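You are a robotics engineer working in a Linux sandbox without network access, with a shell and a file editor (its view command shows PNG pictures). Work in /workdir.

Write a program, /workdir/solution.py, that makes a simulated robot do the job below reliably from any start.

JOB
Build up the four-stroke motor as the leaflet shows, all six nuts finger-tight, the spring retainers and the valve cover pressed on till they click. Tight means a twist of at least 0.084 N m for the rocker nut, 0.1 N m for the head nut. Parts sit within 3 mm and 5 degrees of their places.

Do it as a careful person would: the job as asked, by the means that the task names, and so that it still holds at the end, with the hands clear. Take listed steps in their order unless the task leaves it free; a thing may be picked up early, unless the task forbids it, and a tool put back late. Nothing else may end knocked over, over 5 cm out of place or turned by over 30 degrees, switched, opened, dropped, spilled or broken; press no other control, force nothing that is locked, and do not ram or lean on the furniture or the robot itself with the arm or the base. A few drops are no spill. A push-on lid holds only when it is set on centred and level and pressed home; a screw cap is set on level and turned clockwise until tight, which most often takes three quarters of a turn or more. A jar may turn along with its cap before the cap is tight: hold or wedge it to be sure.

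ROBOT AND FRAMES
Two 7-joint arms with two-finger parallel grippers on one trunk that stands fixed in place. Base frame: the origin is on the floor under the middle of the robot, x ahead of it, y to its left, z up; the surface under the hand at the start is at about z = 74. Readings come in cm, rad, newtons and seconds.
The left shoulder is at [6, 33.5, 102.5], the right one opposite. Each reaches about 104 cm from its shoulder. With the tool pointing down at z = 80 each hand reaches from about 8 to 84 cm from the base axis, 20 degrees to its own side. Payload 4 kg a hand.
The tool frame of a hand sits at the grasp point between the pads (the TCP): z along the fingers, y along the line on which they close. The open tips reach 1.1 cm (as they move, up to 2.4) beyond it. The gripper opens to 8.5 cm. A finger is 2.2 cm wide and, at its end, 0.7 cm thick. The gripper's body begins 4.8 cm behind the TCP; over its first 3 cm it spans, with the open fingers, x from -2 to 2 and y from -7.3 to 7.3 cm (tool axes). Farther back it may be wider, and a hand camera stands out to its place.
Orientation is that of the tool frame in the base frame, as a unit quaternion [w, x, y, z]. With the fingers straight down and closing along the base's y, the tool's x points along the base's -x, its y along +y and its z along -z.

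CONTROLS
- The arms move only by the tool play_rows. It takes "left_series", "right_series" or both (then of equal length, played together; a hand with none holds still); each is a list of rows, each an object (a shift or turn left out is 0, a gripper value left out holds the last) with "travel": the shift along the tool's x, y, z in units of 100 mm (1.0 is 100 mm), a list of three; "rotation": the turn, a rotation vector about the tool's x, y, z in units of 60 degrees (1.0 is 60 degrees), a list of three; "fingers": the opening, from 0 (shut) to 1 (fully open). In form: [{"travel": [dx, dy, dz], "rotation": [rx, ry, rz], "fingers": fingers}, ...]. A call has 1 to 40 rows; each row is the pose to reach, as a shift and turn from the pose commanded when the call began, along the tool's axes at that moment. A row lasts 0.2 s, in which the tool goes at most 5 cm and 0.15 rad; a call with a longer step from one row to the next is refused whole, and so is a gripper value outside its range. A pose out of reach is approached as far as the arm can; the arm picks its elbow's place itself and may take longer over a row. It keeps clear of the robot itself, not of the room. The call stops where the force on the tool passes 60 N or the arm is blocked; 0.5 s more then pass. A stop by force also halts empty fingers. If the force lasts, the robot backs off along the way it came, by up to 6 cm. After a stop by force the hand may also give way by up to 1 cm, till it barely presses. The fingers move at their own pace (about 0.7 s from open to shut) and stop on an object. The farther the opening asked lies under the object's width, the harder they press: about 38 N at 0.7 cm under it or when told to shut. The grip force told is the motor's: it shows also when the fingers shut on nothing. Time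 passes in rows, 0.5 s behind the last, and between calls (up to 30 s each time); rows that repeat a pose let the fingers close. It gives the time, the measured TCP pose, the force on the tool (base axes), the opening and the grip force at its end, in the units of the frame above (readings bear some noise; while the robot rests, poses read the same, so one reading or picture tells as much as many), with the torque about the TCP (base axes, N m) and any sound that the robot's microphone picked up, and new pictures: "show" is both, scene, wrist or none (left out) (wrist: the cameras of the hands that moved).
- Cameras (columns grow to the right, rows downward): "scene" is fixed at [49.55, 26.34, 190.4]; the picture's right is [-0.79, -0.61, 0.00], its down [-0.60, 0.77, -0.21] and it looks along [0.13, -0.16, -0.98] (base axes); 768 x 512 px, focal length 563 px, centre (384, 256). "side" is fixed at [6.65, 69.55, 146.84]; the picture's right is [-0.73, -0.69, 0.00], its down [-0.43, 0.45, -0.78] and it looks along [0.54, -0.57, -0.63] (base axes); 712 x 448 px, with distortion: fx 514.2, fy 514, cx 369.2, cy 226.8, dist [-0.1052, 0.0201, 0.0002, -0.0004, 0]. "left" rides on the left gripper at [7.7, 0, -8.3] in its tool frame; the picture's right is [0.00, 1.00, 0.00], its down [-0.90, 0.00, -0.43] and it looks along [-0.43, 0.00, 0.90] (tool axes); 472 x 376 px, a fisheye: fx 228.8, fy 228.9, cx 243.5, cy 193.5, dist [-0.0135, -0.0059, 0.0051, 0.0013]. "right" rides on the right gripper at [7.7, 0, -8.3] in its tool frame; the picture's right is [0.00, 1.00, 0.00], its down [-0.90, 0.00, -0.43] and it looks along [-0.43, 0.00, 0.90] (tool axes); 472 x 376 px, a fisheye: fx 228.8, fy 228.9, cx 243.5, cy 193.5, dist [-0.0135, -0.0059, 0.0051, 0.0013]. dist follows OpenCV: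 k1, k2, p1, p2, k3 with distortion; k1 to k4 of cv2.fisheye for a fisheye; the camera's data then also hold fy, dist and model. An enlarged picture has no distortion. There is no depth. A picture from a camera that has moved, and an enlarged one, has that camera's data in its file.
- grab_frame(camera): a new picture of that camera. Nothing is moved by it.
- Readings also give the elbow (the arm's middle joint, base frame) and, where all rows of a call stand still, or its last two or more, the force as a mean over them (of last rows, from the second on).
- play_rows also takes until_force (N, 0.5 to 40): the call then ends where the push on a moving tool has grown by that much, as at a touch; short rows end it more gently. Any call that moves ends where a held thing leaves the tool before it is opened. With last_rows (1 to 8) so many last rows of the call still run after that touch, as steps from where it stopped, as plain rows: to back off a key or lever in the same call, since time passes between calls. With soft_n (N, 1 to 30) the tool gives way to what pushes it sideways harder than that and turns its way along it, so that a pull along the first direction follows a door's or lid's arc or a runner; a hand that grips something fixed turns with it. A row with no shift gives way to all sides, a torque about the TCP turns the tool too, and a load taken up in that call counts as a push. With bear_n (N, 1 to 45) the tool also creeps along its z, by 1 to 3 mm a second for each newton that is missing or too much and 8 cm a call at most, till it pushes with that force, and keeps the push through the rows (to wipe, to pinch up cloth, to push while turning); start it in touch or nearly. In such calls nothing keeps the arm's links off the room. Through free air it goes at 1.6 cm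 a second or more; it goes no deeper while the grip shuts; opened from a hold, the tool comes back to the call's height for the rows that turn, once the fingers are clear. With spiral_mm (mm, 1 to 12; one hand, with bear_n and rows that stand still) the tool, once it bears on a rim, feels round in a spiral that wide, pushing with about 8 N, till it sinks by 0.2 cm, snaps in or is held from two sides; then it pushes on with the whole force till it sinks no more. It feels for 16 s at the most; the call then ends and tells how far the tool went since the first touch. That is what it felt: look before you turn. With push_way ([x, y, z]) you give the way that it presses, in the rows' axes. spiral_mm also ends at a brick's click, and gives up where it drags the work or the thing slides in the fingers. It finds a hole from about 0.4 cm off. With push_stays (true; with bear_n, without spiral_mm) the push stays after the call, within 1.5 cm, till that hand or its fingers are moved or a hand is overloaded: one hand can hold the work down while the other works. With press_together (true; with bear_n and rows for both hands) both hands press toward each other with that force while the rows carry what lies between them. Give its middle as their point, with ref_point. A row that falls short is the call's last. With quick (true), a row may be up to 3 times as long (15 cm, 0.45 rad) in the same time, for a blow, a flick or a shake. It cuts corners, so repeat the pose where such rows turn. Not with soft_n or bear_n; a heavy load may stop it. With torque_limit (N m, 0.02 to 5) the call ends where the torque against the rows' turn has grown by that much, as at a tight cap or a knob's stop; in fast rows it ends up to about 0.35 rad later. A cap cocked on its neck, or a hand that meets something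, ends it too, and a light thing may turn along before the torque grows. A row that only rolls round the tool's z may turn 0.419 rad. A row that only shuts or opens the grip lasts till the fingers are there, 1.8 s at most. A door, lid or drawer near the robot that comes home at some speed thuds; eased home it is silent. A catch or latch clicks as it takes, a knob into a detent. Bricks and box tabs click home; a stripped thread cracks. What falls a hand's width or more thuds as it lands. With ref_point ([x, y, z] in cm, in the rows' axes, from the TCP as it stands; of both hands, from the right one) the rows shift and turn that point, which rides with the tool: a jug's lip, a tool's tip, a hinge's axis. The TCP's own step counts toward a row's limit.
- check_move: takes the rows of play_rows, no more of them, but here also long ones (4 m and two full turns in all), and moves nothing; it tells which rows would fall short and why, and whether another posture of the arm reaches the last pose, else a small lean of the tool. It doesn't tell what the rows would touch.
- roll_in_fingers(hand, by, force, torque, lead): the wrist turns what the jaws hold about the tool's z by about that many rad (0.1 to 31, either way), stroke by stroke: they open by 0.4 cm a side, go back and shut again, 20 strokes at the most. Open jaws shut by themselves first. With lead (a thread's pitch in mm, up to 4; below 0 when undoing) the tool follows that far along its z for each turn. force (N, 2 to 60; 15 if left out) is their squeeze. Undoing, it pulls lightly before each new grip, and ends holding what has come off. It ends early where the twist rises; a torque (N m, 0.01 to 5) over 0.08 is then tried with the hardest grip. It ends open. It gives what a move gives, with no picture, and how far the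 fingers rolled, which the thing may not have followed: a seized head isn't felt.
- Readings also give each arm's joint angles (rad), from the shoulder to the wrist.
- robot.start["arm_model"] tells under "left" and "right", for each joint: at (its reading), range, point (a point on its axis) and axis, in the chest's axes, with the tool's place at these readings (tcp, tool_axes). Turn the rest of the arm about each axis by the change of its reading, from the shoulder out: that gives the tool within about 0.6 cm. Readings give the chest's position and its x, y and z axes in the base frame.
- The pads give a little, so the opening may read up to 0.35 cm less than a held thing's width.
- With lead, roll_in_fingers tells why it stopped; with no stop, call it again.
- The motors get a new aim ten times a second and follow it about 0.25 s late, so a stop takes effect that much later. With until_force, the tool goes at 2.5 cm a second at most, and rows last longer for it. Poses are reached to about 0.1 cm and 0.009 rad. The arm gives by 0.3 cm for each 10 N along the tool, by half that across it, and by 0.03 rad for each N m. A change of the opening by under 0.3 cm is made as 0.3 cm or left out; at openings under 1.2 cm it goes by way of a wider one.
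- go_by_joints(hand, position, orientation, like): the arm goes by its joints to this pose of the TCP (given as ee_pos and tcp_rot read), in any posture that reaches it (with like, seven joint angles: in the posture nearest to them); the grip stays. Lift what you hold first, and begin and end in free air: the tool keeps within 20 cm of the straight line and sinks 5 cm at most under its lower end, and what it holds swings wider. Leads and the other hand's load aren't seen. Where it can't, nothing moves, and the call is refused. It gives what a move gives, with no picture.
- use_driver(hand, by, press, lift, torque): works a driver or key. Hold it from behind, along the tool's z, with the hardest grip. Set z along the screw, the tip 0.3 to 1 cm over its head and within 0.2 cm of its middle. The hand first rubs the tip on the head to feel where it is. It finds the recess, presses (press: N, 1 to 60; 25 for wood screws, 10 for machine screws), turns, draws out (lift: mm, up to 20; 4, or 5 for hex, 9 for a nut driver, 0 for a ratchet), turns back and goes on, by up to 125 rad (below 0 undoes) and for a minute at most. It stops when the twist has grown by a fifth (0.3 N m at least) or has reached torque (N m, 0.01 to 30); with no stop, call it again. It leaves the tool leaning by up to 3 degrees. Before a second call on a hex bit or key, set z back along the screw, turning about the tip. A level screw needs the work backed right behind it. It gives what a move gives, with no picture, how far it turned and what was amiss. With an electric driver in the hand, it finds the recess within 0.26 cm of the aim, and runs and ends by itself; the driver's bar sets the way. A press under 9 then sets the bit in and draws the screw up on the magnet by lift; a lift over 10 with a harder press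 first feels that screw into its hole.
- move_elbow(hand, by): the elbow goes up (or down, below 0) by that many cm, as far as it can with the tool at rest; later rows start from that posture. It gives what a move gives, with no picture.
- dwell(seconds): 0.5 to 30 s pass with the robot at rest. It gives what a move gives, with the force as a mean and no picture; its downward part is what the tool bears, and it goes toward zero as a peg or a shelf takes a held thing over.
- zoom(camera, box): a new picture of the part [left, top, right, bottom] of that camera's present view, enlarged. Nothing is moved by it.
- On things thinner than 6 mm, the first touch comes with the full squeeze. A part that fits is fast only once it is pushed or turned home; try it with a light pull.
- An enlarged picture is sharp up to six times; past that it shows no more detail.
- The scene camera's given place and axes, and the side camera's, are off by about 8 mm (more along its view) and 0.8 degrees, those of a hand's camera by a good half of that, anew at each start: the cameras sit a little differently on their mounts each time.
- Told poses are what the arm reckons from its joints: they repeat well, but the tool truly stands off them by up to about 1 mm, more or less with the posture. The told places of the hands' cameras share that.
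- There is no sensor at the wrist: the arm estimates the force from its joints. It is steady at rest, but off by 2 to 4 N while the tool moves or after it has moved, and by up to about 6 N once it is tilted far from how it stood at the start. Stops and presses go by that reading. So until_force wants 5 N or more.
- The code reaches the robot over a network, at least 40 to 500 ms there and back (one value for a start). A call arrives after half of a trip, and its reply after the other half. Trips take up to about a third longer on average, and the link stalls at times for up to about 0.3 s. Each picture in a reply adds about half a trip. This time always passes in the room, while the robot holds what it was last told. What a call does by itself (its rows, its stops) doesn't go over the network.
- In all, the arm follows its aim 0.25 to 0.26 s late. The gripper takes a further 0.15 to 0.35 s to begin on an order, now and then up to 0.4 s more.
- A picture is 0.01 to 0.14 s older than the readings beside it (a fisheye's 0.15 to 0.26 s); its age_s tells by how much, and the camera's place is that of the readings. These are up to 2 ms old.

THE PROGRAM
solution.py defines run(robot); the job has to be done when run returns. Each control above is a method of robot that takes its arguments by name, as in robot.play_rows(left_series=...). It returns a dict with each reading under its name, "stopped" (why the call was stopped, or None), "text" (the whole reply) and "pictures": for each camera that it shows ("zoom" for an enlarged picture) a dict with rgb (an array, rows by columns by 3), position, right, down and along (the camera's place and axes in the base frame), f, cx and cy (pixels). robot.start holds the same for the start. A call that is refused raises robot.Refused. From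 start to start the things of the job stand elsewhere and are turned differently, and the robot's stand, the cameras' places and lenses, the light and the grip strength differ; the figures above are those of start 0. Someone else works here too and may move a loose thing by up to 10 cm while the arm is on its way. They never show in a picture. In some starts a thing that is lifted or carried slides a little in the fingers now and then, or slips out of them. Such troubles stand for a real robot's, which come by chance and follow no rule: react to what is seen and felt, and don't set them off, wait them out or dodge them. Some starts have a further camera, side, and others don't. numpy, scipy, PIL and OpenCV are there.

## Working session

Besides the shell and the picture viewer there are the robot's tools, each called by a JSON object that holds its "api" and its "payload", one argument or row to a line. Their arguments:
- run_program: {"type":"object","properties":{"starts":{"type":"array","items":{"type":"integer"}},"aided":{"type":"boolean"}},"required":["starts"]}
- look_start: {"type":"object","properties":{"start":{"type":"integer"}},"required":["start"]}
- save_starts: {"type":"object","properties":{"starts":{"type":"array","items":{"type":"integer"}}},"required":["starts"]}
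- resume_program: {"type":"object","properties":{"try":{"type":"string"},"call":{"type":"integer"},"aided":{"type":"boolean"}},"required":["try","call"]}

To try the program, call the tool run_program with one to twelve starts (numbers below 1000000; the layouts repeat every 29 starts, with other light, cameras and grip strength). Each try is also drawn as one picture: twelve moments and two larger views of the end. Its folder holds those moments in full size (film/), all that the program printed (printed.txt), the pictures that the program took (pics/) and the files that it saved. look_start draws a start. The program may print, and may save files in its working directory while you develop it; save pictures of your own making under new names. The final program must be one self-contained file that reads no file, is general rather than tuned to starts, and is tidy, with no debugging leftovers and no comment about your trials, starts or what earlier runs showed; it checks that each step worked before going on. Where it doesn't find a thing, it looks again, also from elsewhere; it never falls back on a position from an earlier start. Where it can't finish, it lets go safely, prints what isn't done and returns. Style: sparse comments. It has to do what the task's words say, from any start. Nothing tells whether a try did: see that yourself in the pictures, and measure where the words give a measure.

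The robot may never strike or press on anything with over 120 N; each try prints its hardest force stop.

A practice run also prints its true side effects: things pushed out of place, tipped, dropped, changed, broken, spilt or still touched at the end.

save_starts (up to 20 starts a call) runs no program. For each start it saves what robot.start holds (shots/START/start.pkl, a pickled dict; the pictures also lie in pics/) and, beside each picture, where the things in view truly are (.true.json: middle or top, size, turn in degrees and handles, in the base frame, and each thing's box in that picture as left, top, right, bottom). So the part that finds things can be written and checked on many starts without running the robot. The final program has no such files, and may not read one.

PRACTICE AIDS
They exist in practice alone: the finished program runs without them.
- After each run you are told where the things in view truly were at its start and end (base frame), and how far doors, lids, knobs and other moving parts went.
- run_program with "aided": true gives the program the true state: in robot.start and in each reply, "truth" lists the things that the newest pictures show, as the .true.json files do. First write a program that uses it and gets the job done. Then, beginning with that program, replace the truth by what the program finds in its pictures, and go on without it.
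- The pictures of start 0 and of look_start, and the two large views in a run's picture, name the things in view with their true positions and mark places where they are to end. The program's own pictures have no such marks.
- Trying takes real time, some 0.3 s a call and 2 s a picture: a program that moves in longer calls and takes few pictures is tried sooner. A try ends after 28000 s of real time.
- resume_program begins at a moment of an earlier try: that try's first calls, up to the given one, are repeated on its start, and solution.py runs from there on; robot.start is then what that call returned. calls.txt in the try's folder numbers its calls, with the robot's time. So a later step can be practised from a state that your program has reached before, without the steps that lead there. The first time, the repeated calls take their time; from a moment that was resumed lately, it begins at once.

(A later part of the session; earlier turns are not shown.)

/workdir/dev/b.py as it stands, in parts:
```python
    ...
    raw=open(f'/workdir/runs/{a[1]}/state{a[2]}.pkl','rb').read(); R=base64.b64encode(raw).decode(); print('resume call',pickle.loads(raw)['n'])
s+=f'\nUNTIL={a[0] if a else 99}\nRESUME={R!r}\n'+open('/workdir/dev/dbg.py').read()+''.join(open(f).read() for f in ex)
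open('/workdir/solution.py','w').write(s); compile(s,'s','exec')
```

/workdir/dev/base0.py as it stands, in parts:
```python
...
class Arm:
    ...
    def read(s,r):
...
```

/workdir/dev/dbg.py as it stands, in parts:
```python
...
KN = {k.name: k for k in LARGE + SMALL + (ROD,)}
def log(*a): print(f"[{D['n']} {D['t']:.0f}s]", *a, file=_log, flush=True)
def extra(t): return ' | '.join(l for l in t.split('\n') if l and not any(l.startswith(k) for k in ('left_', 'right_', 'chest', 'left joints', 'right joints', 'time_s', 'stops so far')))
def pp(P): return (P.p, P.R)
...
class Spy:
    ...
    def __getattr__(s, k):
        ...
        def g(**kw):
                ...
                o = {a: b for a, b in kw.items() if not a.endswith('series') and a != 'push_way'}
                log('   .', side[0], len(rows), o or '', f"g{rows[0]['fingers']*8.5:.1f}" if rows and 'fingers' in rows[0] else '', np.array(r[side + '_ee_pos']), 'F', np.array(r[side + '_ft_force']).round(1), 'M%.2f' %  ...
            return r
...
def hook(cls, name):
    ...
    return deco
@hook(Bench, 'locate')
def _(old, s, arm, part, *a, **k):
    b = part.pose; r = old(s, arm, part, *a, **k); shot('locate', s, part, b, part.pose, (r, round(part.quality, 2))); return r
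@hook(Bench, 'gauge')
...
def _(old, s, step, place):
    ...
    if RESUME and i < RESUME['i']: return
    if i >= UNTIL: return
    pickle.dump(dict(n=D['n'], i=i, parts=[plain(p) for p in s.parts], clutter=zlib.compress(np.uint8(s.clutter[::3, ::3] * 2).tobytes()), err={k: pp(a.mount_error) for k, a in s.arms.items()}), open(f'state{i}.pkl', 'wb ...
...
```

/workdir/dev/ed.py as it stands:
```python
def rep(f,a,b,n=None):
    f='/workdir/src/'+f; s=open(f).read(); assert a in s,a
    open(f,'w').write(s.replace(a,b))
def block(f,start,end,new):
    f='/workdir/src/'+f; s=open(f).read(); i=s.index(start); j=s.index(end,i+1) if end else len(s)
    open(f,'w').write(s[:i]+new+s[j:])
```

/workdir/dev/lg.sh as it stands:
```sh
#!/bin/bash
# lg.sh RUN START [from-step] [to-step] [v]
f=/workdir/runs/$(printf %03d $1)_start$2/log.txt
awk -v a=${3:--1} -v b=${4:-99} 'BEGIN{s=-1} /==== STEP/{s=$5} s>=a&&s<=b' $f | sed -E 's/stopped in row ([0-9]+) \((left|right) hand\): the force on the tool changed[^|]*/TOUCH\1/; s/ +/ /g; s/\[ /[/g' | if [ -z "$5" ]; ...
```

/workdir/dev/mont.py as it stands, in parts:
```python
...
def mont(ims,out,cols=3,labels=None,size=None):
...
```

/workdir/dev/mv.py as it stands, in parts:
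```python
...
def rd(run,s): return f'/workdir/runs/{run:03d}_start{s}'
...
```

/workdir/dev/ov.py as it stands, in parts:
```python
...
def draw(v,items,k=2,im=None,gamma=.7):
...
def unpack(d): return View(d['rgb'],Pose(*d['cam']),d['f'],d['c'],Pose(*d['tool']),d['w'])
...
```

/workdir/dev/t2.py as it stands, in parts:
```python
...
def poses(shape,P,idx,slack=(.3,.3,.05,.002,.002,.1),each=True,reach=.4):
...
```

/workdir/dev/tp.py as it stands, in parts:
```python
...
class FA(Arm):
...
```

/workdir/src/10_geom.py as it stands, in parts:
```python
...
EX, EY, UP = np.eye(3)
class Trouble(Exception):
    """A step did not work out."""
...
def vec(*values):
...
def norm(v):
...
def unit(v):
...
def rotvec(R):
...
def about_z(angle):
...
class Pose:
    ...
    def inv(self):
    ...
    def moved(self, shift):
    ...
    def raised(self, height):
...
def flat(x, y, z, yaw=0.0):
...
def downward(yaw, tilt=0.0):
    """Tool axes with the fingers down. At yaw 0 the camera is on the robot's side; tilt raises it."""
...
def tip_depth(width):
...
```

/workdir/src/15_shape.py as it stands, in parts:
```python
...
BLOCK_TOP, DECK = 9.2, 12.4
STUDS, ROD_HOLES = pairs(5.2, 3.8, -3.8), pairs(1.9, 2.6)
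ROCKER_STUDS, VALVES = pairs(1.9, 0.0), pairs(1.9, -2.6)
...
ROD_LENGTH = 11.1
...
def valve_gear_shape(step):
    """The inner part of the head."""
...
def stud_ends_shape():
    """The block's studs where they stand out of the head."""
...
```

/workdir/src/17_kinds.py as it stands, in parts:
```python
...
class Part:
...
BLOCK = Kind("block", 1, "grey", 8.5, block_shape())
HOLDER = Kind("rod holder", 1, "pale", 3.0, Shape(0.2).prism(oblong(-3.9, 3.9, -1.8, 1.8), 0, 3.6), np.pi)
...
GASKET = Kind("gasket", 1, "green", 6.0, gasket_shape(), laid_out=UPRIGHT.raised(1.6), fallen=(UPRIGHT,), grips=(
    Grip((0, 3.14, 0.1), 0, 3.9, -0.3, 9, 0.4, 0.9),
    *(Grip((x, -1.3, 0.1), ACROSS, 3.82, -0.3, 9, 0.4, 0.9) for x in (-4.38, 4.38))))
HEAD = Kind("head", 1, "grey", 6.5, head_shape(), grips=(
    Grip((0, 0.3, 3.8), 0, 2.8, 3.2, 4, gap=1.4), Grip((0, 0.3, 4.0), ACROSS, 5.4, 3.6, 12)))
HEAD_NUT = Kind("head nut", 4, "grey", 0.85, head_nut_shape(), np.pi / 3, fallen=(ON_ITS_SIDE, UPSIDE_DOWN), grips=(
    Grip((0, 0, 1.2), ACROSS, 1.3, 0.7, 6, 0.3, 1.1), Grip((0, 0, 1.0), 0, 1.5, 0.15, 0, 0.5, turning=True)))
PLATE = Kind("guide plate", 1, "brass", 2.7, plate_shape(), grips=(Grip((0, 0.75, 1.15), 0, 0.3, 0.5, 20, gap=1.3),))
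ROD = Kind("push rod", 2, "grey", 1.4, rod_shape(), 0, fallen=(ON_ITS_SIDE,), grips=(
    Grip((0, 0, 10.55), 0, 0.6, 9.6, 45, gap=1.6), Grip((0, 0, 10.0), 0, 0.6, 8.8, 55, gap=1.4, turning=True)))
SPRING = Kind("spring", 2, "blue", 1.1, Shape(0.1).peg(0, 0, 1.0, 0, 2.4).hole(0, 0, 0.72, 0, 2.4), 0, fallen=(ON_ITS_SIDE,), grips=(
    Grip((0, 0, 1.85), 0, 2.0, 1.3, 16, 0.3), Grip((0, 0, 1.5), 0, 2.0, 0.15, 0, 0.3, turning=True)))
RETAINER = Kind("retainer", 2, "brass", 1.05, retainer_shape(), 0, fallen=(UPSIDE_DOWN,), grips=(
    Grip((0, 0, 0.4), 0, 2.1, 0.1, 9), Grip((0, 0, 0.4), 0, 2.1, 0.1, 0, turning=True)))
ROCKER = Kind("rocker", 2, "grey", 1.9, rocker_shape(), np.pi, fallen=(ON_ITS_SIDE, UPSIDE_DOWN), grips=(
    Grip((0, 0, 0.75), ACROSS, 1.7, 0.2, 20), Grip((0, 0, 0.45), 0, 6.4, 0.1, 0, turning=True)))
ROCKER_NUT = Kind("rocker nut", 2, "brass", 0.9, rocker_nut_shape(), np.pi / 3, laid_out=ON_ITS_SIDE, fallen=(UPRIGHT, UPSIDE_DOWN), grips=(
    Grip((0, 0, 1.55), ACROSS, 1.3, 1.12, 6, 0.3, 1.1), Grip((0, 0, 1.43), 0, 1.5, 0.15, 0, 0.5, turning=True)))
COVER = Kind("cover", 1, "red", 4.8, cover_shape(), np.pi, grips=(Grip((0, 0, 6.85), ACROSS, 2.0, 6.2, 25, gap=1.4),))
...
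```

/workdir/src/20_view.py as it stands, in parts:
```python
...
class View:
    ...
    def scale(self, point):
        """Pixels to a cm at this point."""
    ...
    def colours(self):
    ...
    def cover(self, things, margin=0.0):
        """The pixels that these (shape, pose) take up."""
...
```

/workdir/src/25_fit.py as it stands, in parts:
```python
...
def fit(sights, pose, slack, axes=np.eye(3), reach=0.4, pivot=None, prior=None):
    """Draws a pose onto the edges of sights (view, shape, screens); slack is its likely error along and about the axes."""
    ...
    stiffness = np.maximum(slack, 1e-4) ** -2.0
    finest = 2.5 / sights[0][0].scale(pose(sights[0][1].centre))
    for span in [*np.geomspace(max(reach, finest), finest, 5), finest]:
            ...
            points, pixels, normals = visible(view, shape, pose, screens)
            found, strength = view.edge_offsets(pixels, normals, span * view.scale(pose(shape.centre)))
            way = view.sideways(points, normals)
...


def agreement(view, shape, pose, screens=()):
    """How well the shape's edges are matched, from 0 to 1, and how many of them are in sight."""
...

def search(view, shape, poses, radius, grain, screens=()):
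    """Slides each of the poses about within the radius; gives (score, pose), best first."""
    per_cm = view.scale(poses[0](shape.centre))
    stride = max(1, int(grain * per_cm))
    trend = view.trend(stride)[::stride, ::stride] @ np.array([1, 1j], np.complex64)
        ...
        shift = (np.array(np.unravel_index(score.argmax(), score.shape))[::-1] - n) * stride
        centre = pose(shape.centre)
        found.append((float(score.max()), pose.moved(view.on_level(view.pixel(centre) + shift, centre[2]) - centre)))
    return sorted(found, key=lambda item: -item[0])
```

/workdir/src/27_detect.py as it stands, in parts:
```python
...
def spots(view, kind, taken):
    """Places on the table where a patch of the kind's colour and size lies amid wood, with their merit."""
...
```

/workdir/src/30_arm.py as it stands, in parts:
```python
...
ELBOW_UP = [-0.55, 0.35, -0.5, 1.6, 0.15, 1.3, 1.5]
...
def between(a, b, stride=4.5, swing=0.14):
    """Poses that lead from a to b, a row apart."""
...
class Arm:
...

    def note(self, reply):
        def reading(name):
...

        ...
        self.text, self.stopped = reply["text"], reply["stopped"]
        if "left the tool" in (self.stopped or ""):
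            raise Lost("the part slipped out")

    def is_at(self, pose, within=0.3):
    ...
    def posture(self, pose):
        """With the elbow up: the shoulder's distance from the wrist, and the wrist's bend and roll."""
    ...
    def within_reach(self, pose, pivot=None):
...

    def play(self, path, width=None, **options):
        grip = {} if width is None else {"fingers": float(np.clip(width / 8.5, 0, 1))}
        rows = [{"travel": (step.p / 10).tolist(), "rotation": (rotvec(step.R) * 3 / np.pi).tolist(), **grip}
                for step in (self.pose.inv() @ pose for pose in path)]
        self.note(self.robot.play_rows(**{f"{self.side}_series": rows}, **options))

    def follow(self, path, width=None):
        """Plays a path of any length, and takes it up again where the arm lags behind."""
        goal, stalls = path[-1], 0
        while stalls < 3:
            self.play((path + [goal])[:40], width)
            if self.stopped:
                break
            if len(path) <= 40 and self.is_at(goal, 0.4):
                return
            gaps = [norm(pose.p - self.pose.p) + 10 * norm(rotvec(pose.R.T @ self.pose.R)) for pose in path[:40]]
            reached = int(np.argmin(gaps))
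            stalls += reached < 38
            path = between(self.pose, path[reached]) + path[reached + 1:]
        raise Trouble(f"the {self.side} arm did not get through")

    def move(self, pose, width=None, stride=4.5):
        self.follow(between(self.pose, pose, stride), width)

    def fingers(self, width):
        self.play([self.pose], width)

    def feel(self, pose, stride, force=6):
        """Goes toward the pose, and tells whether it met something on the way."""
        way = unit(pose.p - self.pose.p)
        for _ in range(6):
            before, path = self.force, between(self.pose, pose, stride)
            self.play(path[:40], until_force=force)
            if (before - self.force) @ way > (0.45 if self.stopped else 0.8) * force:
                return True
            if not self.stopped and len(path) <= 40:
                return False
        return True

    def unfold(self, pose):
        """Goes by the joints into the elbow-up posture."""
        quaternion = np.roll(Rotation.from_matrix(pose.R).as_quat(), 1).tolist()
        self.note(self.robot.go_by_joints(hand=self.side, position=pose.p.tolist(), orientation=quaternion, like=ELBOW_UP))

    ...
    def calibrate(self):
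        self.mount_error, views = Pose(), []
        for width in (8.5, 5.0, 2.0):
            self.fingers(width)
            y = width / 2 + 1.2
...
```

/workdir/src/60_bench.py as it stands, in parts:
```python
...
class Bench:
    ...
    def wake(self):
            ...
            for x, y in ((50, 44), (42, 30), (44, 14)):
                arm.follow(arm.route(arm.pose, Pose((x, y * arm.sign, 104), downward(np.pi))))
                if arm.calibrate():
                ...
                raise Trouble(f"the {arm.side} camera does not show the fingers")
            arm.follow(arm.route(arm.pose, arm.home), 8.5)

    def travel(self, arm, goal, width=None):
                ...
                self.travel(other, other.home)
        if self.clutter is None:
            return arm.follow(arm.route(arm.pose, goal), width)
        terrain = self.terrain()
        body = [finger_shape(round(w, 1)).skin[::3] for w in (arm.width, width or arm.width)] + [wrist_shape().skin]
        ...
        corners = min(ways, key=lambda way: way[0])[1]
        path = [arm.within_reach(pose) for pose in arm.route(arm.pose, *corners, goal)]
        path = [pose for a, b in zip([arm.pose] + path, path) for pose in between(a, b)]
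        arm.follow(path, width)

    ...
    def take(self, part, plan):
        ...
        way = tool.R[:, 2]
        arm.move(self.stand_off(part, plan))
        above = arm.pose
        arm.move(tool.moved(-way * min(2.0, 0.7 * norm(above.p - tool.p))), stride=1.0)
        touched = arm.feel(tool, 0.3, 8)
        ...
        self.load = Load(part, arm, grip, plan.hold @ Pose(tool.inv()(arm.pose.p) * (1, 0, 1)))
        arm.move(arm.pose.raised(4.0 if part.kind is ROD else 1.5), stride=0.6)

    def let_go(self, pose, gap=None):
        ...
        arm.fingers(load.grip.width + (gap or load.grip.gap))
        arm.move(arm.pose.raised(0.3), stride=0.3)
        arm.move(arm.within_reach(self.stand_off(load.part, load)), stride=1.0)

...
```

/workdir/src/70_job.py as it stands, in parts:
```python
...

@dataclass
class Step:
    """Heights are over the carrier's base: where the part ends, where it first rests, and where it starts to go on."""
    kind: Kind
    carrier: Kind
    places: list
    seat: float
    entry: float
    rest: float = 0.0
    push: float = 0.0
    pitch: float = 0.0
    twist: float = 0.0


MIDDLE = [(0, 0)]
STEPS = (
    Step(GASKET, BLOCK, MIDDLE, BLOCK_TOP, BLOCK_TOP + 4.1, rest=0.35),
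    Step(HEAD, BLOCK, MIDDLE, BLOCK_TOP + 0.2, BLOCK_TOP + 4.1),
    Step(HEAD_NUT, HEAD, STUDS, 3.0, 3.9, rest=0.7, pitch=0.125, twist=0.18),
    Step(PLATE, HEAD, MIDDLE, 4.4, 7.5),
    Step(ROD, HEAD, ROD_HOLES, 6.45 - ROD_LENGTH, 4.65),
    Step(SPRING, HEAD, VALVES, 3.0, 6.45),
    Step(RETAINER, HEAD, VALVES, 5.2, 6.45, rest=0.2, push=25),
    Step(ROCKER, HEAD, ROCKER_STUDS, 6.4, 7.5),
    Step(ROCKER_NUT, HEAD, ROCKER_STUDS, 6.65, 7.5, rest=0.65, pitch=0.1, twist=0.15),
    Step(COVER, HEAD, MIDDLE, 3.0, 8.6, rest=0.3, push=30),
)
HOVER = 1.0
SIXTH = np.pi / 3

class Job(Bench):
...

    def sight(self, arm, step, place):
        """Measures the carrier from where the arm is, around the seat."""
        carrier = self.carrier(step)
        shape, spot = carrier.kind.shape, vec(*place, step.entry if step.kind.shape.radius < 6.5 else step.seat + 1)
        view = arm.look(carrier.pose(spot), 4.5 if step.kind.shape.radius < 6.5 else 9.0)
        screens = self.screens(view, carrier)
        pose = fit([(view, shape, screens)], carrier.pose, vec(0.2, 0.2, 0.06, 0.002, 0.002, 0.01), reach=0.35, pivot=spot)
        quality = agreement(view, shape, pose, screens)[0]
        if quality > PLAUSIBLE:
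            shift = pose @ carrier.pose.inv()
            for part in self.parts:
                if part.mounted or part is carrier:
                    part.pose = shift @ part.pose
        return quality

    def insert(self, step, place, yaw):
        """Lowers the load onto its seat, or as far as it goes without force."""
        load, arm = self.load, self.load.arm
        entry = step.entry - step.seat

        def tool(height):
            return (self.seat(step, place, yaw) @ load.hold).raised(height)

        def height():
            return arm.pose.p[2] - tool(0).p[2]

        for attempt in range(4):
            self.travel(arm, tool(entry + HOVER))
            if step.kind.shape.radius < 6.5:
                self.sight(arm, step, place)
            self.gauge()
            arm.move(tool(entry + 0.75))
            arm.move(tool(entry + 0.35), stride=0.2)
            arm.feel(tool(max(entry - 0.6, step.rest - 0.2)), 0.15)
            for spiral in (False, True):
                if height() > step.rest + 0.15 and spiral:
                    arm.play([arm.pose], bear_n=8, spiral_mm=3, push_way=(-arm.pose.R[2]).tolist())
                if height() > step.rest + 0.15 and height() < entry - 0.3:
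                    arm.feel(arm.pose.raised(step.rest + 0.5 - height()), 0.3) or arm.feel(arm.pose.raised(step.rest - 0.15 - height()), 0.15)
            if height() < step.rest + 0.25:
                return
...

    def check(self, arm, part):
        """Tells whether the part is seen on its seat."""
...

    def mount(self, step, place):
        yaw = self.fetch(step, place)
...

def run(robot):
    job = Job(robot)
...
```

```bash
cd /workdir && cat > /tmp/e.py <<'E'
import sys; sys.path.insert(0,'/workdir/dev')
from ed import *
rep('30_arm.py','def note(self, reply):','def note(self, reply, aim=None):')
rep('30_arm.py','''        if "left the tool" in''','''        self.aim = aim if aim and "is now the measured" not in self.text and self.is_at(aim, 1.5) else self.pose
        if "left the tool" in''')
block('30_arm.py','    def play(','    def unfold(','''    def play(self, path, width=None, **options):
        grip = {} if width is None else {"fingers": float(np.clip(width / 8.5, 0, 1))}
        rows = [{"travel": (step.p / 10).tolist(), "rotation": (rotvec(step.R) * 3 / np.pi).tolist(), **grip}
                for step in (self.aim.inv() @ pose for pose in path)]
        reply = self.robot.play_rows(**{f"{self.side}_series": rows}, **options)
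        self.note(reply, None if reply["stopped"] or "bear_n" in options else path[-1])

    def settle(self):
        for _ in range(5):
            before = self.pose
            self.note(self.robot.dwell(seconds=0.5), self.aim)
            if norm(self.pose.p - before.p) < 0.025:
                break

    def follow(self, path, width=None):
        """Plays a path of any length, and takes it up again where the arm lags behind."""
        goal, stalls = path[-1], 0
        while stalls < 3:
            self.play((path + [goal])[:40], width)
            if self.stopped:
                break
            if self.aim is goal:
                return
            gaps = [norm(pose.p - self.aim.p) + 10 * norm(rotvec(pose.R.T @ self.aim.R)) for pose in path[:40]]
            reached = int(np.argmin(gaps))
            stalls += reached < 38
            path = between(self.aim, path[reached])[:-1] + path[reached:]
        raise Trouble(f"the {self.side} arm did not get through")

    def move(self, pose, width=None, stride=4.5):
        self.follow(between(self.aim, pose, stride), width)

    def fingers(self, width):
        self.play([self.aim], width)

    def feel(self, pose, stride, force=6):
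        """Goes toward the pose, and tells whether it met something on the way."""
        way = unit(pose.p - self.aim.p)
        for attempt in range(8):
            start, aim, path = self.pose, self.aim, between(self.aim, pose, stride)
            self.play(path[:40], until_force=force)
            if "on the row's line" in self.text:
                self.aim = Pose(aim.p + way * ((self.pose.p - aim.p) @ way), pose.R)
            if self.stopped and attempt and (self.pose.p - start.p) @ way < 0.1:
                return True
            if not self.stopped and len(path) <= 40:
                break
        return bool((pose.p - self.pose.p) @ way > 0.13)

''')
rep('30_arm.py','''like=ELBOW_UP))''','''like=ELBOW_UP), pose)''')
rep('30_arm.py','''        for width in (8.5, 5.0, 2.0):
''','''        self.settle()
        for width in (8.5, 5.0, 2.0):
''')
rep('60_bench.py','arm.route(arm.pose, Pose((x','arm.route(arm.aim, Pose((x')
rep('60_bench.py','arm.route(arm.pose, arm.home)','arm.route(arm.aim, arm.home)')
rep('60_bench.py','''        if self.clutter is None:
            return arm.follow(arm.route(arm.pose, goal), width)
        terrain = self.terrain()''','''        path = arm.route(arm.aim, goal) if self.clutter is None else self.way(arm, goal, width)
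        arm.follow(path, width)
        arm.settle()

    def way(self, arm, goal, width):
        terrain = self.terrain()''')
rep('60_bench.py','''        path = [arm.within_reach(pose) for pose in arm.route(arm.pose, *corners, goal)]
        path = [pose for a, b in zip([arm.pose] + path, path) for pose in between(a, b)]
        arm.follow(path, width)''','''        path = [arm.within_reach(pose) for pose in arm.route(arm.aim, *corners, goal)]
        return [pose for a, b in zip([arm.aim] + path, path) for pose in between(a, b)]''')
rep('60_bench.py','''        arm.move(self.stand_off(part, plan))
        above = arm.pose
        arm.move(tool.moved(-way * min(2.0, 0.7 * norm(above.p - tool.p))), stride=1.0)''','''        above = self.stand_off(part, plan)
        arm.follow(between(arm.aim, above) + between(above, tool.moved(-way * min(2.0, 0.7 * norm(above.p - tool.p))), 0.6))''')
rep('60_bench.py','arm.move(arm.pose.raised(4.0','arm.move(arm.aim.raised(4.0')
rep('60_bench.py','''        arm.move(arm.pose.raised(0.3), stride=0.3)
        arm.move(arm.within_reach(self.stand_off(load.part, load)), stride=1.0)''','''        above = arm.aim.raised(0.3)
        arm.follow([above] + between(above, arm.within_reach(self.stand_off(load.part, load)), 0.8))
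        arm.settle()''')
block('70_job.py','@dataclass\nclass Step','HOVER =','''@dataclass
class Step:
    """Heights are over the carrier's base: where the part ends and where it starts to go on."""
    kind: Kind
    carrier: Kind
    marks: Shape
    places: list
    seat: float
    entry: float
    rest: float = 0.0
    push: float = 0.0
    pitch: float = 0.0
    twist: float = 0.0


MIDDLE, STUD_ENDS, VALVE_GEAR = [(0, 0)], stud_ends_shape(), valve_gear_shape(0.1)
STEPS = (
    Step(GASKET, BLOCK, BLOCK.shape, MIDDLE, BLOCK_TOP, BLOCK_TOP + 4.1, rest=0.35),
    Step(HEAD, BLOCK, BLOCK.shape, MIDDLE, BLOCK_TOP + 0.2, BLOCK_TOP + 4.1),
    Step(HEAD_NUT, HEAD, STUD_ENDS, STUDS, 3.0, 3.9, rest=0.7, pitch=0.125, twist=0.18),
    Step(PLATE, HEAD, VALVE_GEAR, MIDDLE, 4.4, 7.5),
    Step(ROD, PLATE, PLATE.shape, ROD_HOLES, 2.05 - ROD_LENGTH, 0.25),
    Step(SPRING, HEAD, VALVE_GEAR, VALVES, 3.0, 6.45),
    Step(RETAINER, HEAD, VALVE_GEAR, VALVES, 5.2, 6.45, rest=0.2, push=25),
    Step(ROCKER, HEAD, VALVE_GEAR, ROCKER_STUDS, 6.4, 7.5),
    Step(ROCKER_NUT, HEAD, VALVE_GEAR, ROCKER_STUDS, 6.65, 7.5, rest=0.65, pitch=0.1, twist=0.15),
    Step(COVER, HEAD, HEAD.shape, MIDDLE, 3.0, 8.6, rest=0.3, push=30),
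)
''')
rep('70_job.py','HOVER = 1.0','HOVER = 1.2')
block('70_job.py','    def sight(','    def check(','''    def sight(self, arm, step, place):
        """Measures the carrier from where the arm is, around the seat."""
        carrier, large = self.carrier(step), step.kind.shape.radius > 6.5
        spot = vec(*place, step.entry - (3.0 if large else 0.6))
        view = arm.look(carrier.pose(spot), 9.0 if large else 2.5 if step.marks is STUD_ENDS else 4.5)
        screens = [screen for screen in self.screens(view, carrier) if screen[0] is not BLOCK.shape]
        slack = vec(0.15, 0.15, 0.04, 0.001, 0.001, 0.001 if step.marks is STUD_ENDS else 0.01)
        guesses = [carrier.pose] + [pose for _, pose in search(view, step.marks, [carrier.pose], 0.35, 0.04, screens, spot)]
        fits = [fit([(view, step.marks, screens)], pose, slack, reach=0.15, pivot=spot) for pose in guesses]
        quality, pose = max(((agreement(view, step.marks, pose, screens)[0], pose) for pose in fits), key=lambda item: item[0])
        if quality > PLAUSIBLE:
            shift = pose @ carrier.pose.inv()
            for part in self.parts:
                if part.mounted or part is carrier:
                    part.pose = shift @ part.pose
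        return quality

    def insert(self, step, place, yaw):
        """Lowers the load onto its seat, or as far as it goes without force."""
        load, arm = self.load, self.load.arm
        entry = step.entry - step.seat

        def tool(height):
            return (self.seat(step, place, yaw) @ load.hold).raised(height)

        def height():
            return arm.pose.p[2] - tool(0).p[2]

        def sink():
            if height() < step.rest + 1.0 or not arm.feel(arm.aim.raised(step.rest + 0.6 - height()), 0.3):
                arm.feel(arm.aim.raised(step.rest - 0.15 - height()), 0.12)
            return height() < step.rest + 0.13

        for attempt in range(4):
            self.travel(arm, tool(entry + HOVER))
            if step.kind.shape.radius < 6.5:
                self.sight(arm, step, place)
            self.gauge()
            arm.follow(between(arm.aim, tool(entry + 0.9)) + between(tool(entry + 0.9), tool(entry + 0.55), 0.12))
            drift = (arm.aim.p - arm.pose.p) * (1, 1, 0)
            arm.move(tool(entry + 0.25).moved(drift), stride=0.1)
            if not arm.feel(arm.aim.raised(max(-0.85, step.rest - entry - 0.4)), 0.12) and sink() or height() < step.rest + 0.13:
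                return
            arm.play([arm.aim], bear_n=8, spiral_mm=3, push_way=(-arm.aim.R[2]).tolist())
            if sink():
                return
            arm.move(arm.aim.raised(entry + HOVER - height()), stride=0.5)
        raise Trouble(f"the {step.kind.name} does not go on")

    def press(self, step):
        """Pushes the load down till it clicks."""
        arm = self.load.arm
        for _ in range(8):
            arm.move(arm.aim.raised(-0.2), stride=0.07)
            if "click" in arm.text:
                arm.move(arm.pose, stride=0.2)
                return
        raise Trouble(f"the {step.kind.name} does not click")

    def thread(self, step, seat):
        """Turns the held nut down its stud, stroke by stroke, and tightens it."""
        load, arm = self.load, self.load.arm
        grip, axis = load.grip, load.pose.p
        lead, turned = step.pitch / (2 * np.pi), 0.0

        def stroke(path, **options):
            yaws = np.unwrap([pose.yaw for pose in [arm.aim] + path])
            arm.play(path, **options)
            return yaws[0] - yaws[1 + np.argmin([norm(rotvec(pose.R.T @ arm.pose.R)) for pose in path])]

        def upright():
            tips = vec(*axis[:2], seat.p[2] + max(0, step.rest - lead * turned) + grip.floor + 0.05)
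            return arm.within_reach(Pose(tips + tip_depth(grip.width) * UP, downward(arm.aim.yaw + np.pi)), tips + 0.4 * UP)

        def roll(pose, by, sink):
            n = int(abs(by) / 0.4) + 1
            return [pose @ flat(0, 0, sink * by * i / n, by * i / n) for i in range(n + 1)]

        def wind_back(sixths):
            arm.fingers(grip.width + 0.7)
            arm.follow(between(arm.aim, upright())[:-1] + roll(upright(), -SIXTH * sixths, 0))

        def room():
            return 2.6 - arm.posture(arm.aim)[2]

        arm.move(arm.aim.raised(-0.08))
        for _ in range(3):
            if room() > 0.5:
                angles = np.arange(0.125, min(room(), 5), 0.125)
                turned += stroke([arm.within_reach(arm.aim.turned(about_z(-a), axis).raised(-lead * a), axis + UP) for a in angles], torque_limit=0.2)
        if not arm.feel(arm.aim.raised(0.5), 0.12):
            return False
        load.part.pose, load.part.mounted, self.load = seat, True, None
        self.parts.append(load.part)
        for _ in range(16):
            wind_back(int((5.25 - room()) / SIXTH) + 0.5 * (arm.width > grip.width + 0.1))
            arm.fingers(grip.width - 0.2)
            axis = axis + 0.7 * arm.pose.R[:, 1] * ((arm.pose.p - arm.aim.p) @ arm.pose.R[:, 1])
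            gain = stroke(roll(arm.aim, room(), lead), torque_limit=0.15)
            turned += gain
            if arm.stopped and lead * turned > step.rest - 0.1:
                break
        wind_back(round(arm.posture(arm.aim)[2] / SIXTH))
        for _ in range(3):
            arm.note(arm.robot.roll_in_fingers(hand=arm.side, by=4.0, lead=10 * step.pitch, torque=step.twist))
            if "rose to the torque" in (arm.stopped or ""):
                break
        arm.move(arm.within_reach(arm.aim.raised(3.0)), stride=0.8)
        arm.settle()
        return True

''')
block('70_job.py','    def mount(','def run(','''    def attempt(self, step, place):
        yaw = self.fetch(step, place)
        part, arm = self.load.part, self.load.arm
        self.insert(step, place, yaw)
        if step.pitch:
            if not self.thread(step, self.seat(step, place, yaw)):
                raise Trouble("no thread")
        else:
            if step.push:
                self.press(step)
            self.let_go(self.seat(step, place, yaw), 0.6)
        part.mounted = True
        _, offset = self.check(arm, part)
        if part.kind in (HEAD, PLATE):
            part.pose = part.pose @ flat(*offset.p[:2], 0, offset.yaw)

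    def mount(self, step, place):
        for _ in range(4):
            try:
                return self.attempt(step, place)
            except Lost:
                load, self.load = self.load, None
                self.look_around(load.pose.p, fallen=True)
        raise Trouble(f"the {step.kind.name} keeps slipping")


''')
rep('25_fit.py','def search(view, shape, poses, radius, grain, screens=()):','def search(view, shape, poses, radius, grain, screens=(), pivot=None):')
rep('25_fit.py','''    per_cm = view.scale(poses[0](shape.centre))
''','''    pivot = shape.centre if pivot is None else pivot
    per_cm = view.scale(poses[0](pivot))
''')
rep('25_fit.py','        centre = pose(shape.centre)\n','        centre = pose(pivot)\n')
rep('25_fit.py','finest = 2.5 / sights[0][0].scale(pose(sights[0][1].centre))','finest = 2.5 / sights[0][0].scale(pose(pivot))')
rep('25_fit.py','span * view.scale(pose(shape.centre))','span * view.scale(centre)')
E
python /tmp/e.py; grep -n "pivot=" src/*.py | cut -c1-170
```

```text
src/25_fit.py:14:def fit(sights, pose, slack, axes=np.eye(3), reach=0.4, pivot=None, prior=None):
src/25_fit.py:50:def search(view, shape, poses, radius, grain, screens=(), pivot=None):
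src/30_arm.py:33:            pads = fit(sights, pads, vec(0.4, 0.4, 0.5, 0.008, 0.008, 0.008), reach=reach, pivot=tool.inv()(camera.p), prior=tool)
src/30_arm.py:77:    def within_reach(self, pose, pivot=None):
src/70_job.py:99:        fits = [fit([(view, step.marks, screens)], pose, slack, reach=0.15, pivot=spot) for pose in guesses]
```

```bash
cd /workdir && cat > /tmp/e.py <<'E'
import sys; sys.path.insert(0,'/workdir/dev')
from ed import *
rep('25_fit.py','finest = 2.5 / sights[0][0].scale(pose(pivot))','finest = 2.5 / sights[0][0].scale(pose(sights[0][1].centre))')
rep('25_fit.py','span * view.scale(centre)','span * view.scale(pose(shape.centre))')
E
python /tmp/e.py; python - <<'E'
s=open('/workdir/dev/dbg.py').read()
s=s.replace("""            return r
        return g""","""            if k == 'dwell' and 'arm' in D: log('   . dwell', np.array(r[D['arm'].side + '_ee_pos']), 'e', np.array(r[D['arm'].side + '_ee_pos']) - D['arm'].aim.p, extra(r['text'])[:80])
            return r
        return g""")
s=s.replace("np.array(r[side + '_ee_pos']), 'F'","np.array(r[side + '_ee_pos']), 'e', (np.array(r[side + '_ee_pos']) - D.pop('goal').p if 'goal' in D else ''), 'F'")
s=s.replace("""@hook(Bench, 'locate')""","""@hook(Arm, 'play')
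def _(old, s, path, *a, **k):
    D['arm'] = s; D['goal'] = path[-1]; return old(s, path, *a, **k)
@hook(Bench, 'locate')""")
s=s.replace("(r, round(part.quality, 2))","round(float(part.quality), 2) if r else -1")
s=s.replace("def extra(t): return ' | '.join(l for","def extra(t): return ' | '.join(l.split('; the commanded pose now lies')[0].replace('the commanded pose is now the measured one', 'RESYNC') for")
open('/workdir/dev/dbg.py','w').write(s)
E
python dev/b.py 99 022_start12 2
```

```text
resume call 153
```

```bash
cd /workdir && sed -i 's/    if i >= UNTIL: return/    if i >= UNTIL or i in SKIP: return/; s/^KN = /SKIP = ()\nKN = /' dev/dbg.py && echo "SKIP = (3, 4, 5)" > dev/skip.py && python dev/b.py 99 022_start12 2 dev/skip.py
```

```text
resume call 153
```

{"api": "resume_program", "payload": {
  "try": "runs/022_start12",
  "call": 153
}}

```text
start 12: the program ran to its end; ended at 561 s after 208 calls; force stops 0; side effects: none; picture: runs/023_start12/film.png
truly, at the start (base frame, cm): head gasket middle [70.9, 28.8, 75.7], turned -91.0 degrees; cylinder head middle [44.0, 23.3, 77.7], turned -56.0 degrees; guide plate middle [55.7, 41.5, 74.8], turned 75.0 degrees; push rod middle [67.8, -11.7, 80.1], turned -100.0 degrees; blue valve spring middle [63.4, 17.8, 75.2], turned -10.0 degrees; rocker arm middle [45.1, 0.6, 74.6], turned 84.0 degrees; push rod middle [66.9, -16.5, 80.1], turned -100.0 degrees; blue valve spring middle [70.4, 13.3, 75.2], turned -51.0 degrees; rocker arm middle [52.9, -18.8, 74.6], turned 86.0 degrees; head nut middle [52.9, -0.8, 74.8], turned -163.0 degrees; head nut middle [46.9, -13.3, 74.8], turned -31.0 degrees; head nut middle [52.1, -7.6, 74.8], turned -126.0 degrees; head nut middle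 [70.6, -22.9, 74.8], turned 77.0 degrees; spring retainer middle [60.9, -13.6, 74.4], turned -178.0 degrees; spring retainer middle [66.4, -24.5, 74.4], turned -89.0 degrees; rocker nut middle [68.7, -32.8, 74.6], turned -82.0 degrees
truly, at the end (base frame, cm): head gasket middle [62.1, 7.0, 83.3], turned -91.0 degrees; cylinder head middle [60.3, 7.0, 87.1], turned -90.0 degrees; guide plate middle [63.3, 7.0, 88.6], turned -90.0 degrees; push rod middle [67.8, -11.7, 80.1], turned -100.0 degrees; blue valve spring middle [63.4, 17.8, 75.2], turned -10.0 degrees; rocker arm middle [45.1, 0.6, 74.6], turned 84.0 degrees; push rod middle [66.9, -16.5, 80.1], turned -100.0 degrees; blue valve spring middle [70.4, 13.3, 75.2], turned -51.0 degrees; rocker arm middle [52.9, -18.8, 74.6], turned 86.0 degrees; head nut middle [52.9, -0.8, 74.8], turned -163.0 degrees; head nut middle [65.8, 12.2, 87.2], turned 129.0 degrees; head nut middle [52.1, -7.6, 74.8], turned -126.0 degrees; head nut middle [70.6, -22.9, 74.8], turned 77.0 degrees; spring retainer middle [60.9, -13.6, 74.4], turned -178.0 degrees; spring retainer middle [66.4, -24.5, 74.4], turned -89.0 degrees; rocker nut middle [68.7, -32.8, 74.6], turned -82.0 degrees
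EXC Trouble('no way to take the push rod')
```

```bash
cd /workdir && W=150 dev/lg.sh 23 12 2 6 v | sed -E 's/\{[^}]*\}/*/; s/ M[-0-9.]+//' | cut -d' ' -f1-40 | awk 'NR<32 || NR>62'
```

```text
[156 213s] ==== STEP 2 head nut (-5.2, 3.8) real 156
[156 213s] PLAN head nut [46.67 -13.29 74.8 ] q0.59 left final cost 0.7 grip 0 slant 0 0 roll -0.0 -2.4 0.9s
[157 219s] . l 13 g2.4 [46.46 -13.21 79.74] e [-0.21 0.08 0.09] F [-0.5 -1.1 0. ] w 2.37 0.1 q7 -0.3 
[158 220s] . dwell [46.48 -13.21 79.79] e [-0.19 0.08 0.14] 
[159 221s] . dwell [46.47 -13.21 79.78] e [-0.2 0.08 0.13] 
[160 221s] locate head nut q 0.72 d(base) [0.22 -0.01 -0. ] d(tool) [0.15 -0.16 0. ] r(tool) [0. -0.1 13.2] at [46.89 -13.3 73.99]
[161 224s] . l 5 [46.65 -13.25 79.03] e [-0.24 0.05 0.14] F [-0.6 -1.3 0.5] w 2.37 0.1 q7 -0.1 
[162 226s] . l 6 * [46.68 -13.27 77.26] e [-0.21 0.03 0.12] F [-1. 0. -0.2] w 2.37 0.1 q7 -0.1 
[163 228s] . l 1 g1.0 [46.68 -13.27 77.29] e [-0.21 0.03 0.15] F [-0.9 0. -0.3] w 1.27 19.6 q7 -0.1 
[164 230s] . l 4 [46.65 -13.19 78.79] e [-0.24 0.11 0.15] F [-0.1 0. -0.9] w 1.27 19.6 q7 -0.1 
[165 237s] . l 32 [65.84 12.31 91.67] e [-0.04 0.02 -0.01] F [0.3 -0.7 -0.7] w 1.27 19.2 q7 -2.4 
[166 238s] . dwell [65.84 12.3 91.71] e [-0.04 0.01 0.03] 
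[167 240s] . dwell [65.84 12.3 91.7 ] e [-0.04 0.01 0.02] 
[168 240s] sight head q 0.79 d(base) [0.04 -0.17 -0. ] d(tool) [-0.17 -0.05 0. ] r(tool) [0. -0. 0.] at [62.09 7.01 83.28]
[169 240s] gauge head nut q 0.67 d(base) [0.04 -0.04 -0.02] d(tool) [-0.06 0.02 0.02] r(tool) [-0.1 -0.8 0.1] at [65.81 12.35 88.39]
[170 243s] . l 5 [65.87 12.09 91.01] e [-0.04 -0.03 -0.04] F [0. -0.8 0.8] w 1.27 19.8 q7 -2.4 
[171 244s] . l 5 [65.94 12.18 90.67] e [-0.01 0.03 -0.08] F [0.6 -0.4 0.4] w 1.27 19.9 q7 -2.4 
[172 246s] . l 5 * [65.89 12.13 90.41] e [-0.06 -0.02 0.26] F [-0.8 -0.9 4.6] w 1.27 20.2 q7 -2.4 
[173 247s] . l 2 [65.89 12.13 90.41] e [-0.06 -0.02 0.34] F [-1.2 -0.6 5.7] w 1.27 19.5 q7 -2.4 
[174 251s] . l 39 * [65.75 12.12 90.35] e [-0.17 -0.22 0.38] F [-0.7 -1.2 -0.6] w 1.27 19.7 q7 -1.4 stopped in row 10 (left 
[175 260s] . l 31 * [65.93 12.25 90.29] e [-0.01 -0.01 0.02] F [-0.1 -1. -0.8] w 1.27 20.6 q7 2.2 
[176 262s] . l 5 * [65.94 12.25 90.3 ] e [-0. -0.01 -0.47] F [-0.3 -1.2 -2.5] w 1.27 19.4 q7 2.2 TOUCH5
[177 264s] . l 4 * [65.94 12.25 90.3 ] e [-0. -0.01 -0.47] F [-0.4 -1.1 -2.5] w 1.27 19.8 q7 2.2 TOUCH4
[178 265s] . l 1 g2.0 [65.94 12.24 90.3 ] e [-0. -0.02 0. ] F [0.1 -1.2 -0.5] w 2.04 0.1 q7 2.2 
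[179 270s] . l 13 [65.87 12.22 90.06] e [0.05 -0.01 -0.03] F [-0.5 -1.6 -1. ] w 2.04 0.0 q7 -1.2 
[180 272s] . l 1 g1.1 [65.86 12.22 90.05] e [0.04 -0.01 -0.04] F [-0.7 -1.9 -0.8] w 1.27 18.1 q7 -1.2 
[181 277s] . l 12 * [65.82 12.23 89.94] e [0. 0. -0.06] F [-0.7 -1. -0.9] w 1.27 18.0 q7 2.2 
[182 278s] . l 1 g2.0 [65.82 12.23 89.95] e [0. 0. -0.05] F [-0.4 -1. -0.8] w 2.04 0.0 q7 2.2 
[183 284s] . l 16 [65.89 12.15 89.95] e [0.04 -0.07 -0.05] F [0.4 -0.9 -0.1] w 2.04 0.1 q7 -2.2 
[184 285s] . l 1 g1.1 [65.88 12.18 90.03] e [0.03 -0.04 0.03] F [1.2 -0.5 0. ] w 1.27 18.6 q7 -2.2 
[185 292s] . l 15 * [65.86 12.22 89.89] e [0.01 -0. -0.01] F [0. -1.1 0.2] w 1.27 18.8 q7 2.2 
[217 393s] . l 5 [65.83 12.19 92.53] e [-0.02 -0.03 0.06] F [-0.8 -0.8 -0.2] w 2.0 0.0 q7 0.2 
[218 394s] . dwell [65.82 12.18 92.5 ] e [-0.03 -0.04 0.03] 
[219 395s] . dwell [65.82 12.18 92.5 ] e [-0.03 -0.04 0.03] 
[220 395s] check head nut q 0.75 d(base) [-0. 0. 0.15] d(tool) [-0. 0. -0.15] r(tool) [0.2 -0.2 -39.4] at [65.85 12.23 86.44]
[220 395s] ==== STEP 6 guide plate (0, 0) real 405
[220 395s] PLAN guide plate [55.69 41.49 74.84] q0.84 left final cost 2.8 grip 0 slant 0 0 roll -1.2 1.1 0.2s
[221 401s] . l 19 g1.6 [56.13 41.37 79.4 ] e [-0.04 0.01 -0.02] F [-0.1 -0.5 0.2] w 1.6 0.0 q7 -0.6 
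[222 403s] . dwell [56.14 41.36 79.45] e [-0.03 -0. 0.03] 
[223 404s] . dwell [56.14 41.36 79.45] e [-0.03 -0. 0.03] 
[224 404s] locate guide plate q 0.82 d(base) [0.06 -0.05 -0.03] d(tool) [-0.03 0.07 0.03] r(tool) [-0. 0. -0.1] at [56.95 41.12 73.96]
[225 406s] . l 4 [56.22 41.33 78.69] e [-0.01 0.02 0.04] F [0.1 -1. 0.4] w 1.6 0.0 q7 -0.6 
[226 408s] . l 6 * [56.2 41.34 76.87] e [-0.03 0.03 -0.03] F [-0.8 -1.9 0.2] w 1.6 0.0 q7 -0.6 
[227 410s] . l 1 g0.0 [56.22 41.34 76.89] e [-0.01 0.03 -0.01] F [-0.8 -2. 0.3] w 0.28 32.7 q7 -0.6 
[228 411s] . l 4 [56.2 41.28 78.45] e [-0.03 -0.03 0.05] F [-0.4 -1.4 -1.2] w 0.28 32.4 q7 -0.6 
[229 418s] . l 30 [62.85 6.97 94.9 ] e [0.01 -0.01 -0.01] F [0. -0.6 -0.1] w 0.28 32.6 q7 1.2 
[230 419s] . dwell [62.85 6.98 94.92] e [0.01 -0. 0.01] 
[231 419s] sight head q 0.73 d(base) [0.01 0.12 0. ] d(tool) [-0.12 -0.01 -0. ] r(tool) [-0. 0. -0.1] at [62.1 7.13 83.29]
[232 419s] gauge guide plate q 0.83 d(base) [0.04 -0.05 0. ] d(tool) [0.05 -0.04 -0. ] r(tool) [0.4 1.6 0.1] at [62.14 6.96 91.99]
[233 422s] . l 5 [62.85 7.06 94.25] e [0.02 -0.02 -0.01] F [-1.1 -1.1 0.3] w 0.28 32.6 q7 1.2 
[234 424s] . l 5 [62.85 7.05 93.91] e [0.04 -0.05 -0.05] F [-1.1 -1.4 0.9] w 0.28 32.5 q7 1.2 
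[235 426s] . l 8 * [62.81 7.09 93.07] e [-0. -0.01 -0.04] F [0. -0.4 0.5] w 0.28 32.8 q7 1.2 
[236 429s] . l 7 * [62.81 7.08 91.23] e [-0. -0.02 -0.02] F [-1.8 -0.7 -0.6] w 0.28 33.1 q7 1.2 
[237 431s] . l 7 * [62.85 7.08 90.69] e [0.04 -0.02 0.22] F [0. 0. 3.1] w 0.28 32.8 q7 1.2 
[238 432s] . l 1 g0.9 [62.84 7.07 90.5 ] e [0.03 -0.03 0.03] F [0.7 -0.7 0.2] w 0.99 0.0 q7 1.2 
[239 434s] . l 5 [62.85 7.06 93.13] e [-0. 0.05 0.02] F [-0.8 -1.6 -1.9] w 0.99 0.1 q7 1.2 
[240 435s] . dwell [62.84 7.06 93.09] e [-0.01 0.05 -0.02] 
[241 437s] . dwell [62.84 7.06 93.1 ] e [-0.01 0.05 -0.01] 
[242 437s] check guide plate q 0.88 d(base) [0.02 0.06 -0.07] d(tool) [-0.06 -0.02 0.07] r(tool) [-0.1 0. 0.4] at [62.12 7.19 87.62]
```

```bash
cd /workdir && cat >> dev/tp.py <<'E'
import zlib
def from_state(run,s,i):
    R=pickle.load(open(f'/workdir/runs/{run:03d}_start{s}/state{i}.pkl','rb')); KN['push rod']=ROD
    J=Job.__new__(Job); J.arms={s:FA(s) for s in ('left','right')}; J.load=None
    J.parts=[Part(KN[a], Pose(p, Rr), q, m) for a, p, Rr, q, m in R['parts']]
    J.clutter=np.float32(np.frombuffer(zlib.decompress(R['clutter']), np.uint8).reshape(300, 520).repeat(3, 0).repeat(3, 1) / 2); return J
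def show(J,f='v/a.png'):
    T=J.terrain(); im=cv2.applyColorMap(np.uint8(np.sqrt(T.layers[0]/30)*255),cv2.COLORMAP_TURBO)[::-1,::-1,::-1]; return np.ascontiguousarray(im)
E
cd dev && python -c "
from tp import *
J=from_state(23,12,7)
for p in J.parts: print(p.kind.name,p.pose.p,p.mounted,end='; ')
mont([show(J)],'../v/a.png',1,size=1000)
"; grep STOCK ../runs/022_start12/log.txt
```

```text
block [62.06  7.06 73.91] False; cover [66.86 43.46 73.98] False; peg stand [ 66.77 -16.25  73.99] False; spring [70.32 13.29 74.01] False; spring [63.35 17.8  74.  ] False; rocker [45.13  0.68 74.  ] False; retainer [ 60.71 -13.54  74.  ] False; rocker [ 52.74 -18.73  73.99] False; retainer [ 66.16 -24.32  74.02] False; head nut [52.91 -0.82 74.  ] False; head nut [ 70.42 -22.8   73.99] False; rocker nut [ 68.69 -33.6   74.68] False; rocker nut [ 53.61 -25.9   74.65] False; head nut [51.9  -7.54 74.  ] False; gasket [62.12  7.01 83.11] True; head [62.1   7.13 83.29] True; head nut [65.86 12.36 86.29] True; guide plate [62.12  7.19 87.69] True; [109 105s] STOCK block(62,7)0.83 head(44,23)0.72 gasket(71,29)0.93 cover(67,43)0.69 guide plate(56,41)0.84 peg stand(67,-16)0.30 spring(70,13)0.90 spring(63,18)0.87 rocker(45,1)0.85 retainer(61,-14)0.83 rocker(53,-19)0.79 retainer(66,-24)0.77 head nut(53,-1)0.63 head nut(70,-23)0.59 head nut(47,-13)0.59 rocker nut(69,-33)0.52 rocker nut(53,-26)0.50 head nut(52,-8)0.50 MISSING ['rod holder', 'push rod', 'push rod']
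```

```bash
cd /workdir && cat >> dev/mv.py <<'E'
def surveys(run,s,k=0):
    f=sorted(glob.glob(rd(run,s)+'/survey*.pkl'),key=lambda f:int(f.split('survey')[-1][:-4]))[k]
    return [unpack(dict(d,rgb=cv2.imdecode(d['rgb'],1))) for d in pickle.load(open(f,'rb'))]
def crops(V,xy,half=9,n=4,mask=None,items=()):
    c=np.array([*xy,76.]); o=[]
    for v in sorted(V,key=lambda v:np.abs(v.pixel(c)/v.rgb.shape[0]-.5).max())[:n]:
        im=draw(v,items,k=1,gamma=1) if not mask else np.uint8(v.rgb*(.35+.65*v.colours[mask][...,None]))
        u=v.pixel(c).astype(int); h=int(half*v.scale(c)); o.append(np.pad(im,((2*h,2*h),(2*h,2*h),(0,0)))[u[1]+h:u[1]+3*h,u[0]+h:u[0]+3*h])
    return o
E
cd dev && python -c "
from mv import *
V=surveys(22,12)
mont(crops(V,(67,-14),n=5)+crops(V,(67,-14),n=5,mask='pale')+crops(V,(69,-40),n=5)+crops(V,(69,-40),n=5,mask='pale'),'../v/a.png',5,size=320)
for v in V: print([(round(float(m),2),s[:2].round()) for m,s in spots(v,HOLDER,v.cover([v.hand]))])
"
```

```text
[(0.37, array([64., 61.])), (0.13, array([63., 30.])), (0.5, array([54., 51.])), (0.56, array([52., 36.])), (0.59, array([49., 62.])), (0.64, array([39., 62.]))]
[(0.03, array([61., 50.])), (0.12, array([51., 11.])), (0.43, array([37., 40.])), (0.14, array([27., 50.]))]
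[(0.27, array([ 62., -10.])), (0.6, array([58., 21.])), (0.13, array([54., 30.])), (0.45, array([52., 12.])), (0.51, array([48.,  7.])), (0.68, array([48., -5.])), (0.12, array([32., 30.])), (0.23, array([29.,  2.])), (0.09, array([29., 11.]))]
[(0.05, array([83.,  3.])), (0.55, array([74.,  3.])), (0.04, array([70., 30.])), (0.54, array([69., -8.])), (0.22, array([ 59., -10.])), (0.23, array([57., 20.])), (0.18, array([55., 30.])), (0.3, array([53., 13.])), (0.13, array([45., 11.]))]
[(0.21, array([75., 39.])), (0.02, array([74., 50.])), (0.31, array([74., 16.])), (0.08, array([74., 10.])), (0.14, array([70., 28.])), (0.12, array([59., 43.])), (0.47, array([58., 21.])), (0.48, array([54., 34.])), (0.3, array([53., 14.])), (0.22, array([47., 44.]))]
[(0.24, array([83., 60.])), (0.88, array([67., 62.])), (0.32, array([61., 33.])), (0.81, array([56., 63.])), (0.76, array([56., 50.]))]
[(0.17, array([95., 49.]))]
[(0.19, array([76., 39.])), (0.29, array([73., 21.])), (0.3, array([69., 29.])), (0.05, array([60., 41.]))]
[(0.21, array([94., -0.])), (0.27, array([85., -0.])), (0.41, array([75., 15.])), (0.04, array([59., 19.]))]
[(0.03, array([ 66., -26.])), (0.11, array([ 66., -43.])), (0.12, array([ 66., -62.])), (0.38, array([ 58., -45.])), (0.19, array([ 58., -66.])), (0.12, array([ 57., -38.])), (0.5, array([ 52., -64.])), (0.09, array([ 46., -45.]))]
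[(0.17, array([ 66., -16.])), (0.16, array([ 66., -48.])), (0.19, array([ 65., -25.])), (0.42, array([ 58., -45.])), (0.55, array([ 56., -36.])), (0.26, array([ 55., -24.])), (0.25, array([ 45., -36.]))]
[(0.22, array([ 66., -15.])), (0.66, array([ 55., -23.])), (0.17, array([ 51., -30.])), (0.07, array([ 45., -30.]))]
[(0.24, array([ 76., -30.])), (0.48, array([74.,  3.])), (0.63, array([ 67., -15.])), (0.45, array([ 65., -24.])), (0.33, array([ 56., -23.])), (0.1, array([ 55., -15.]))]
[(0.77, array([ 72., -40.])), (0.33, array([ 67., -17.])), (0.08, array([ 64., -25.])), (0.24, array([ 59., -44.])), (0.13, array([ 57., -37.]))]
[(0.11, array([ 77., -30.])), (0.62, array([ 73., -42.])), (0.71, array([ 72., -62.])), (0.24, array([ 58., -45.]))]
[(0.26, array([ 75., -44.])), (0.12, array([ 70., -51.])), (0.41, array([ 69., -40.]))]
[(0.34, array([ 95., -36.])), (0.56, array([ 73., -40.])), (0.39, array([ 67., -16.])), (0.1, array([ 65., -24.]))]
[(0.09, array([ 95., -27.])), (0.14, array([ 77., -28.])), (0.52, array([ 67., -14.]))]
```

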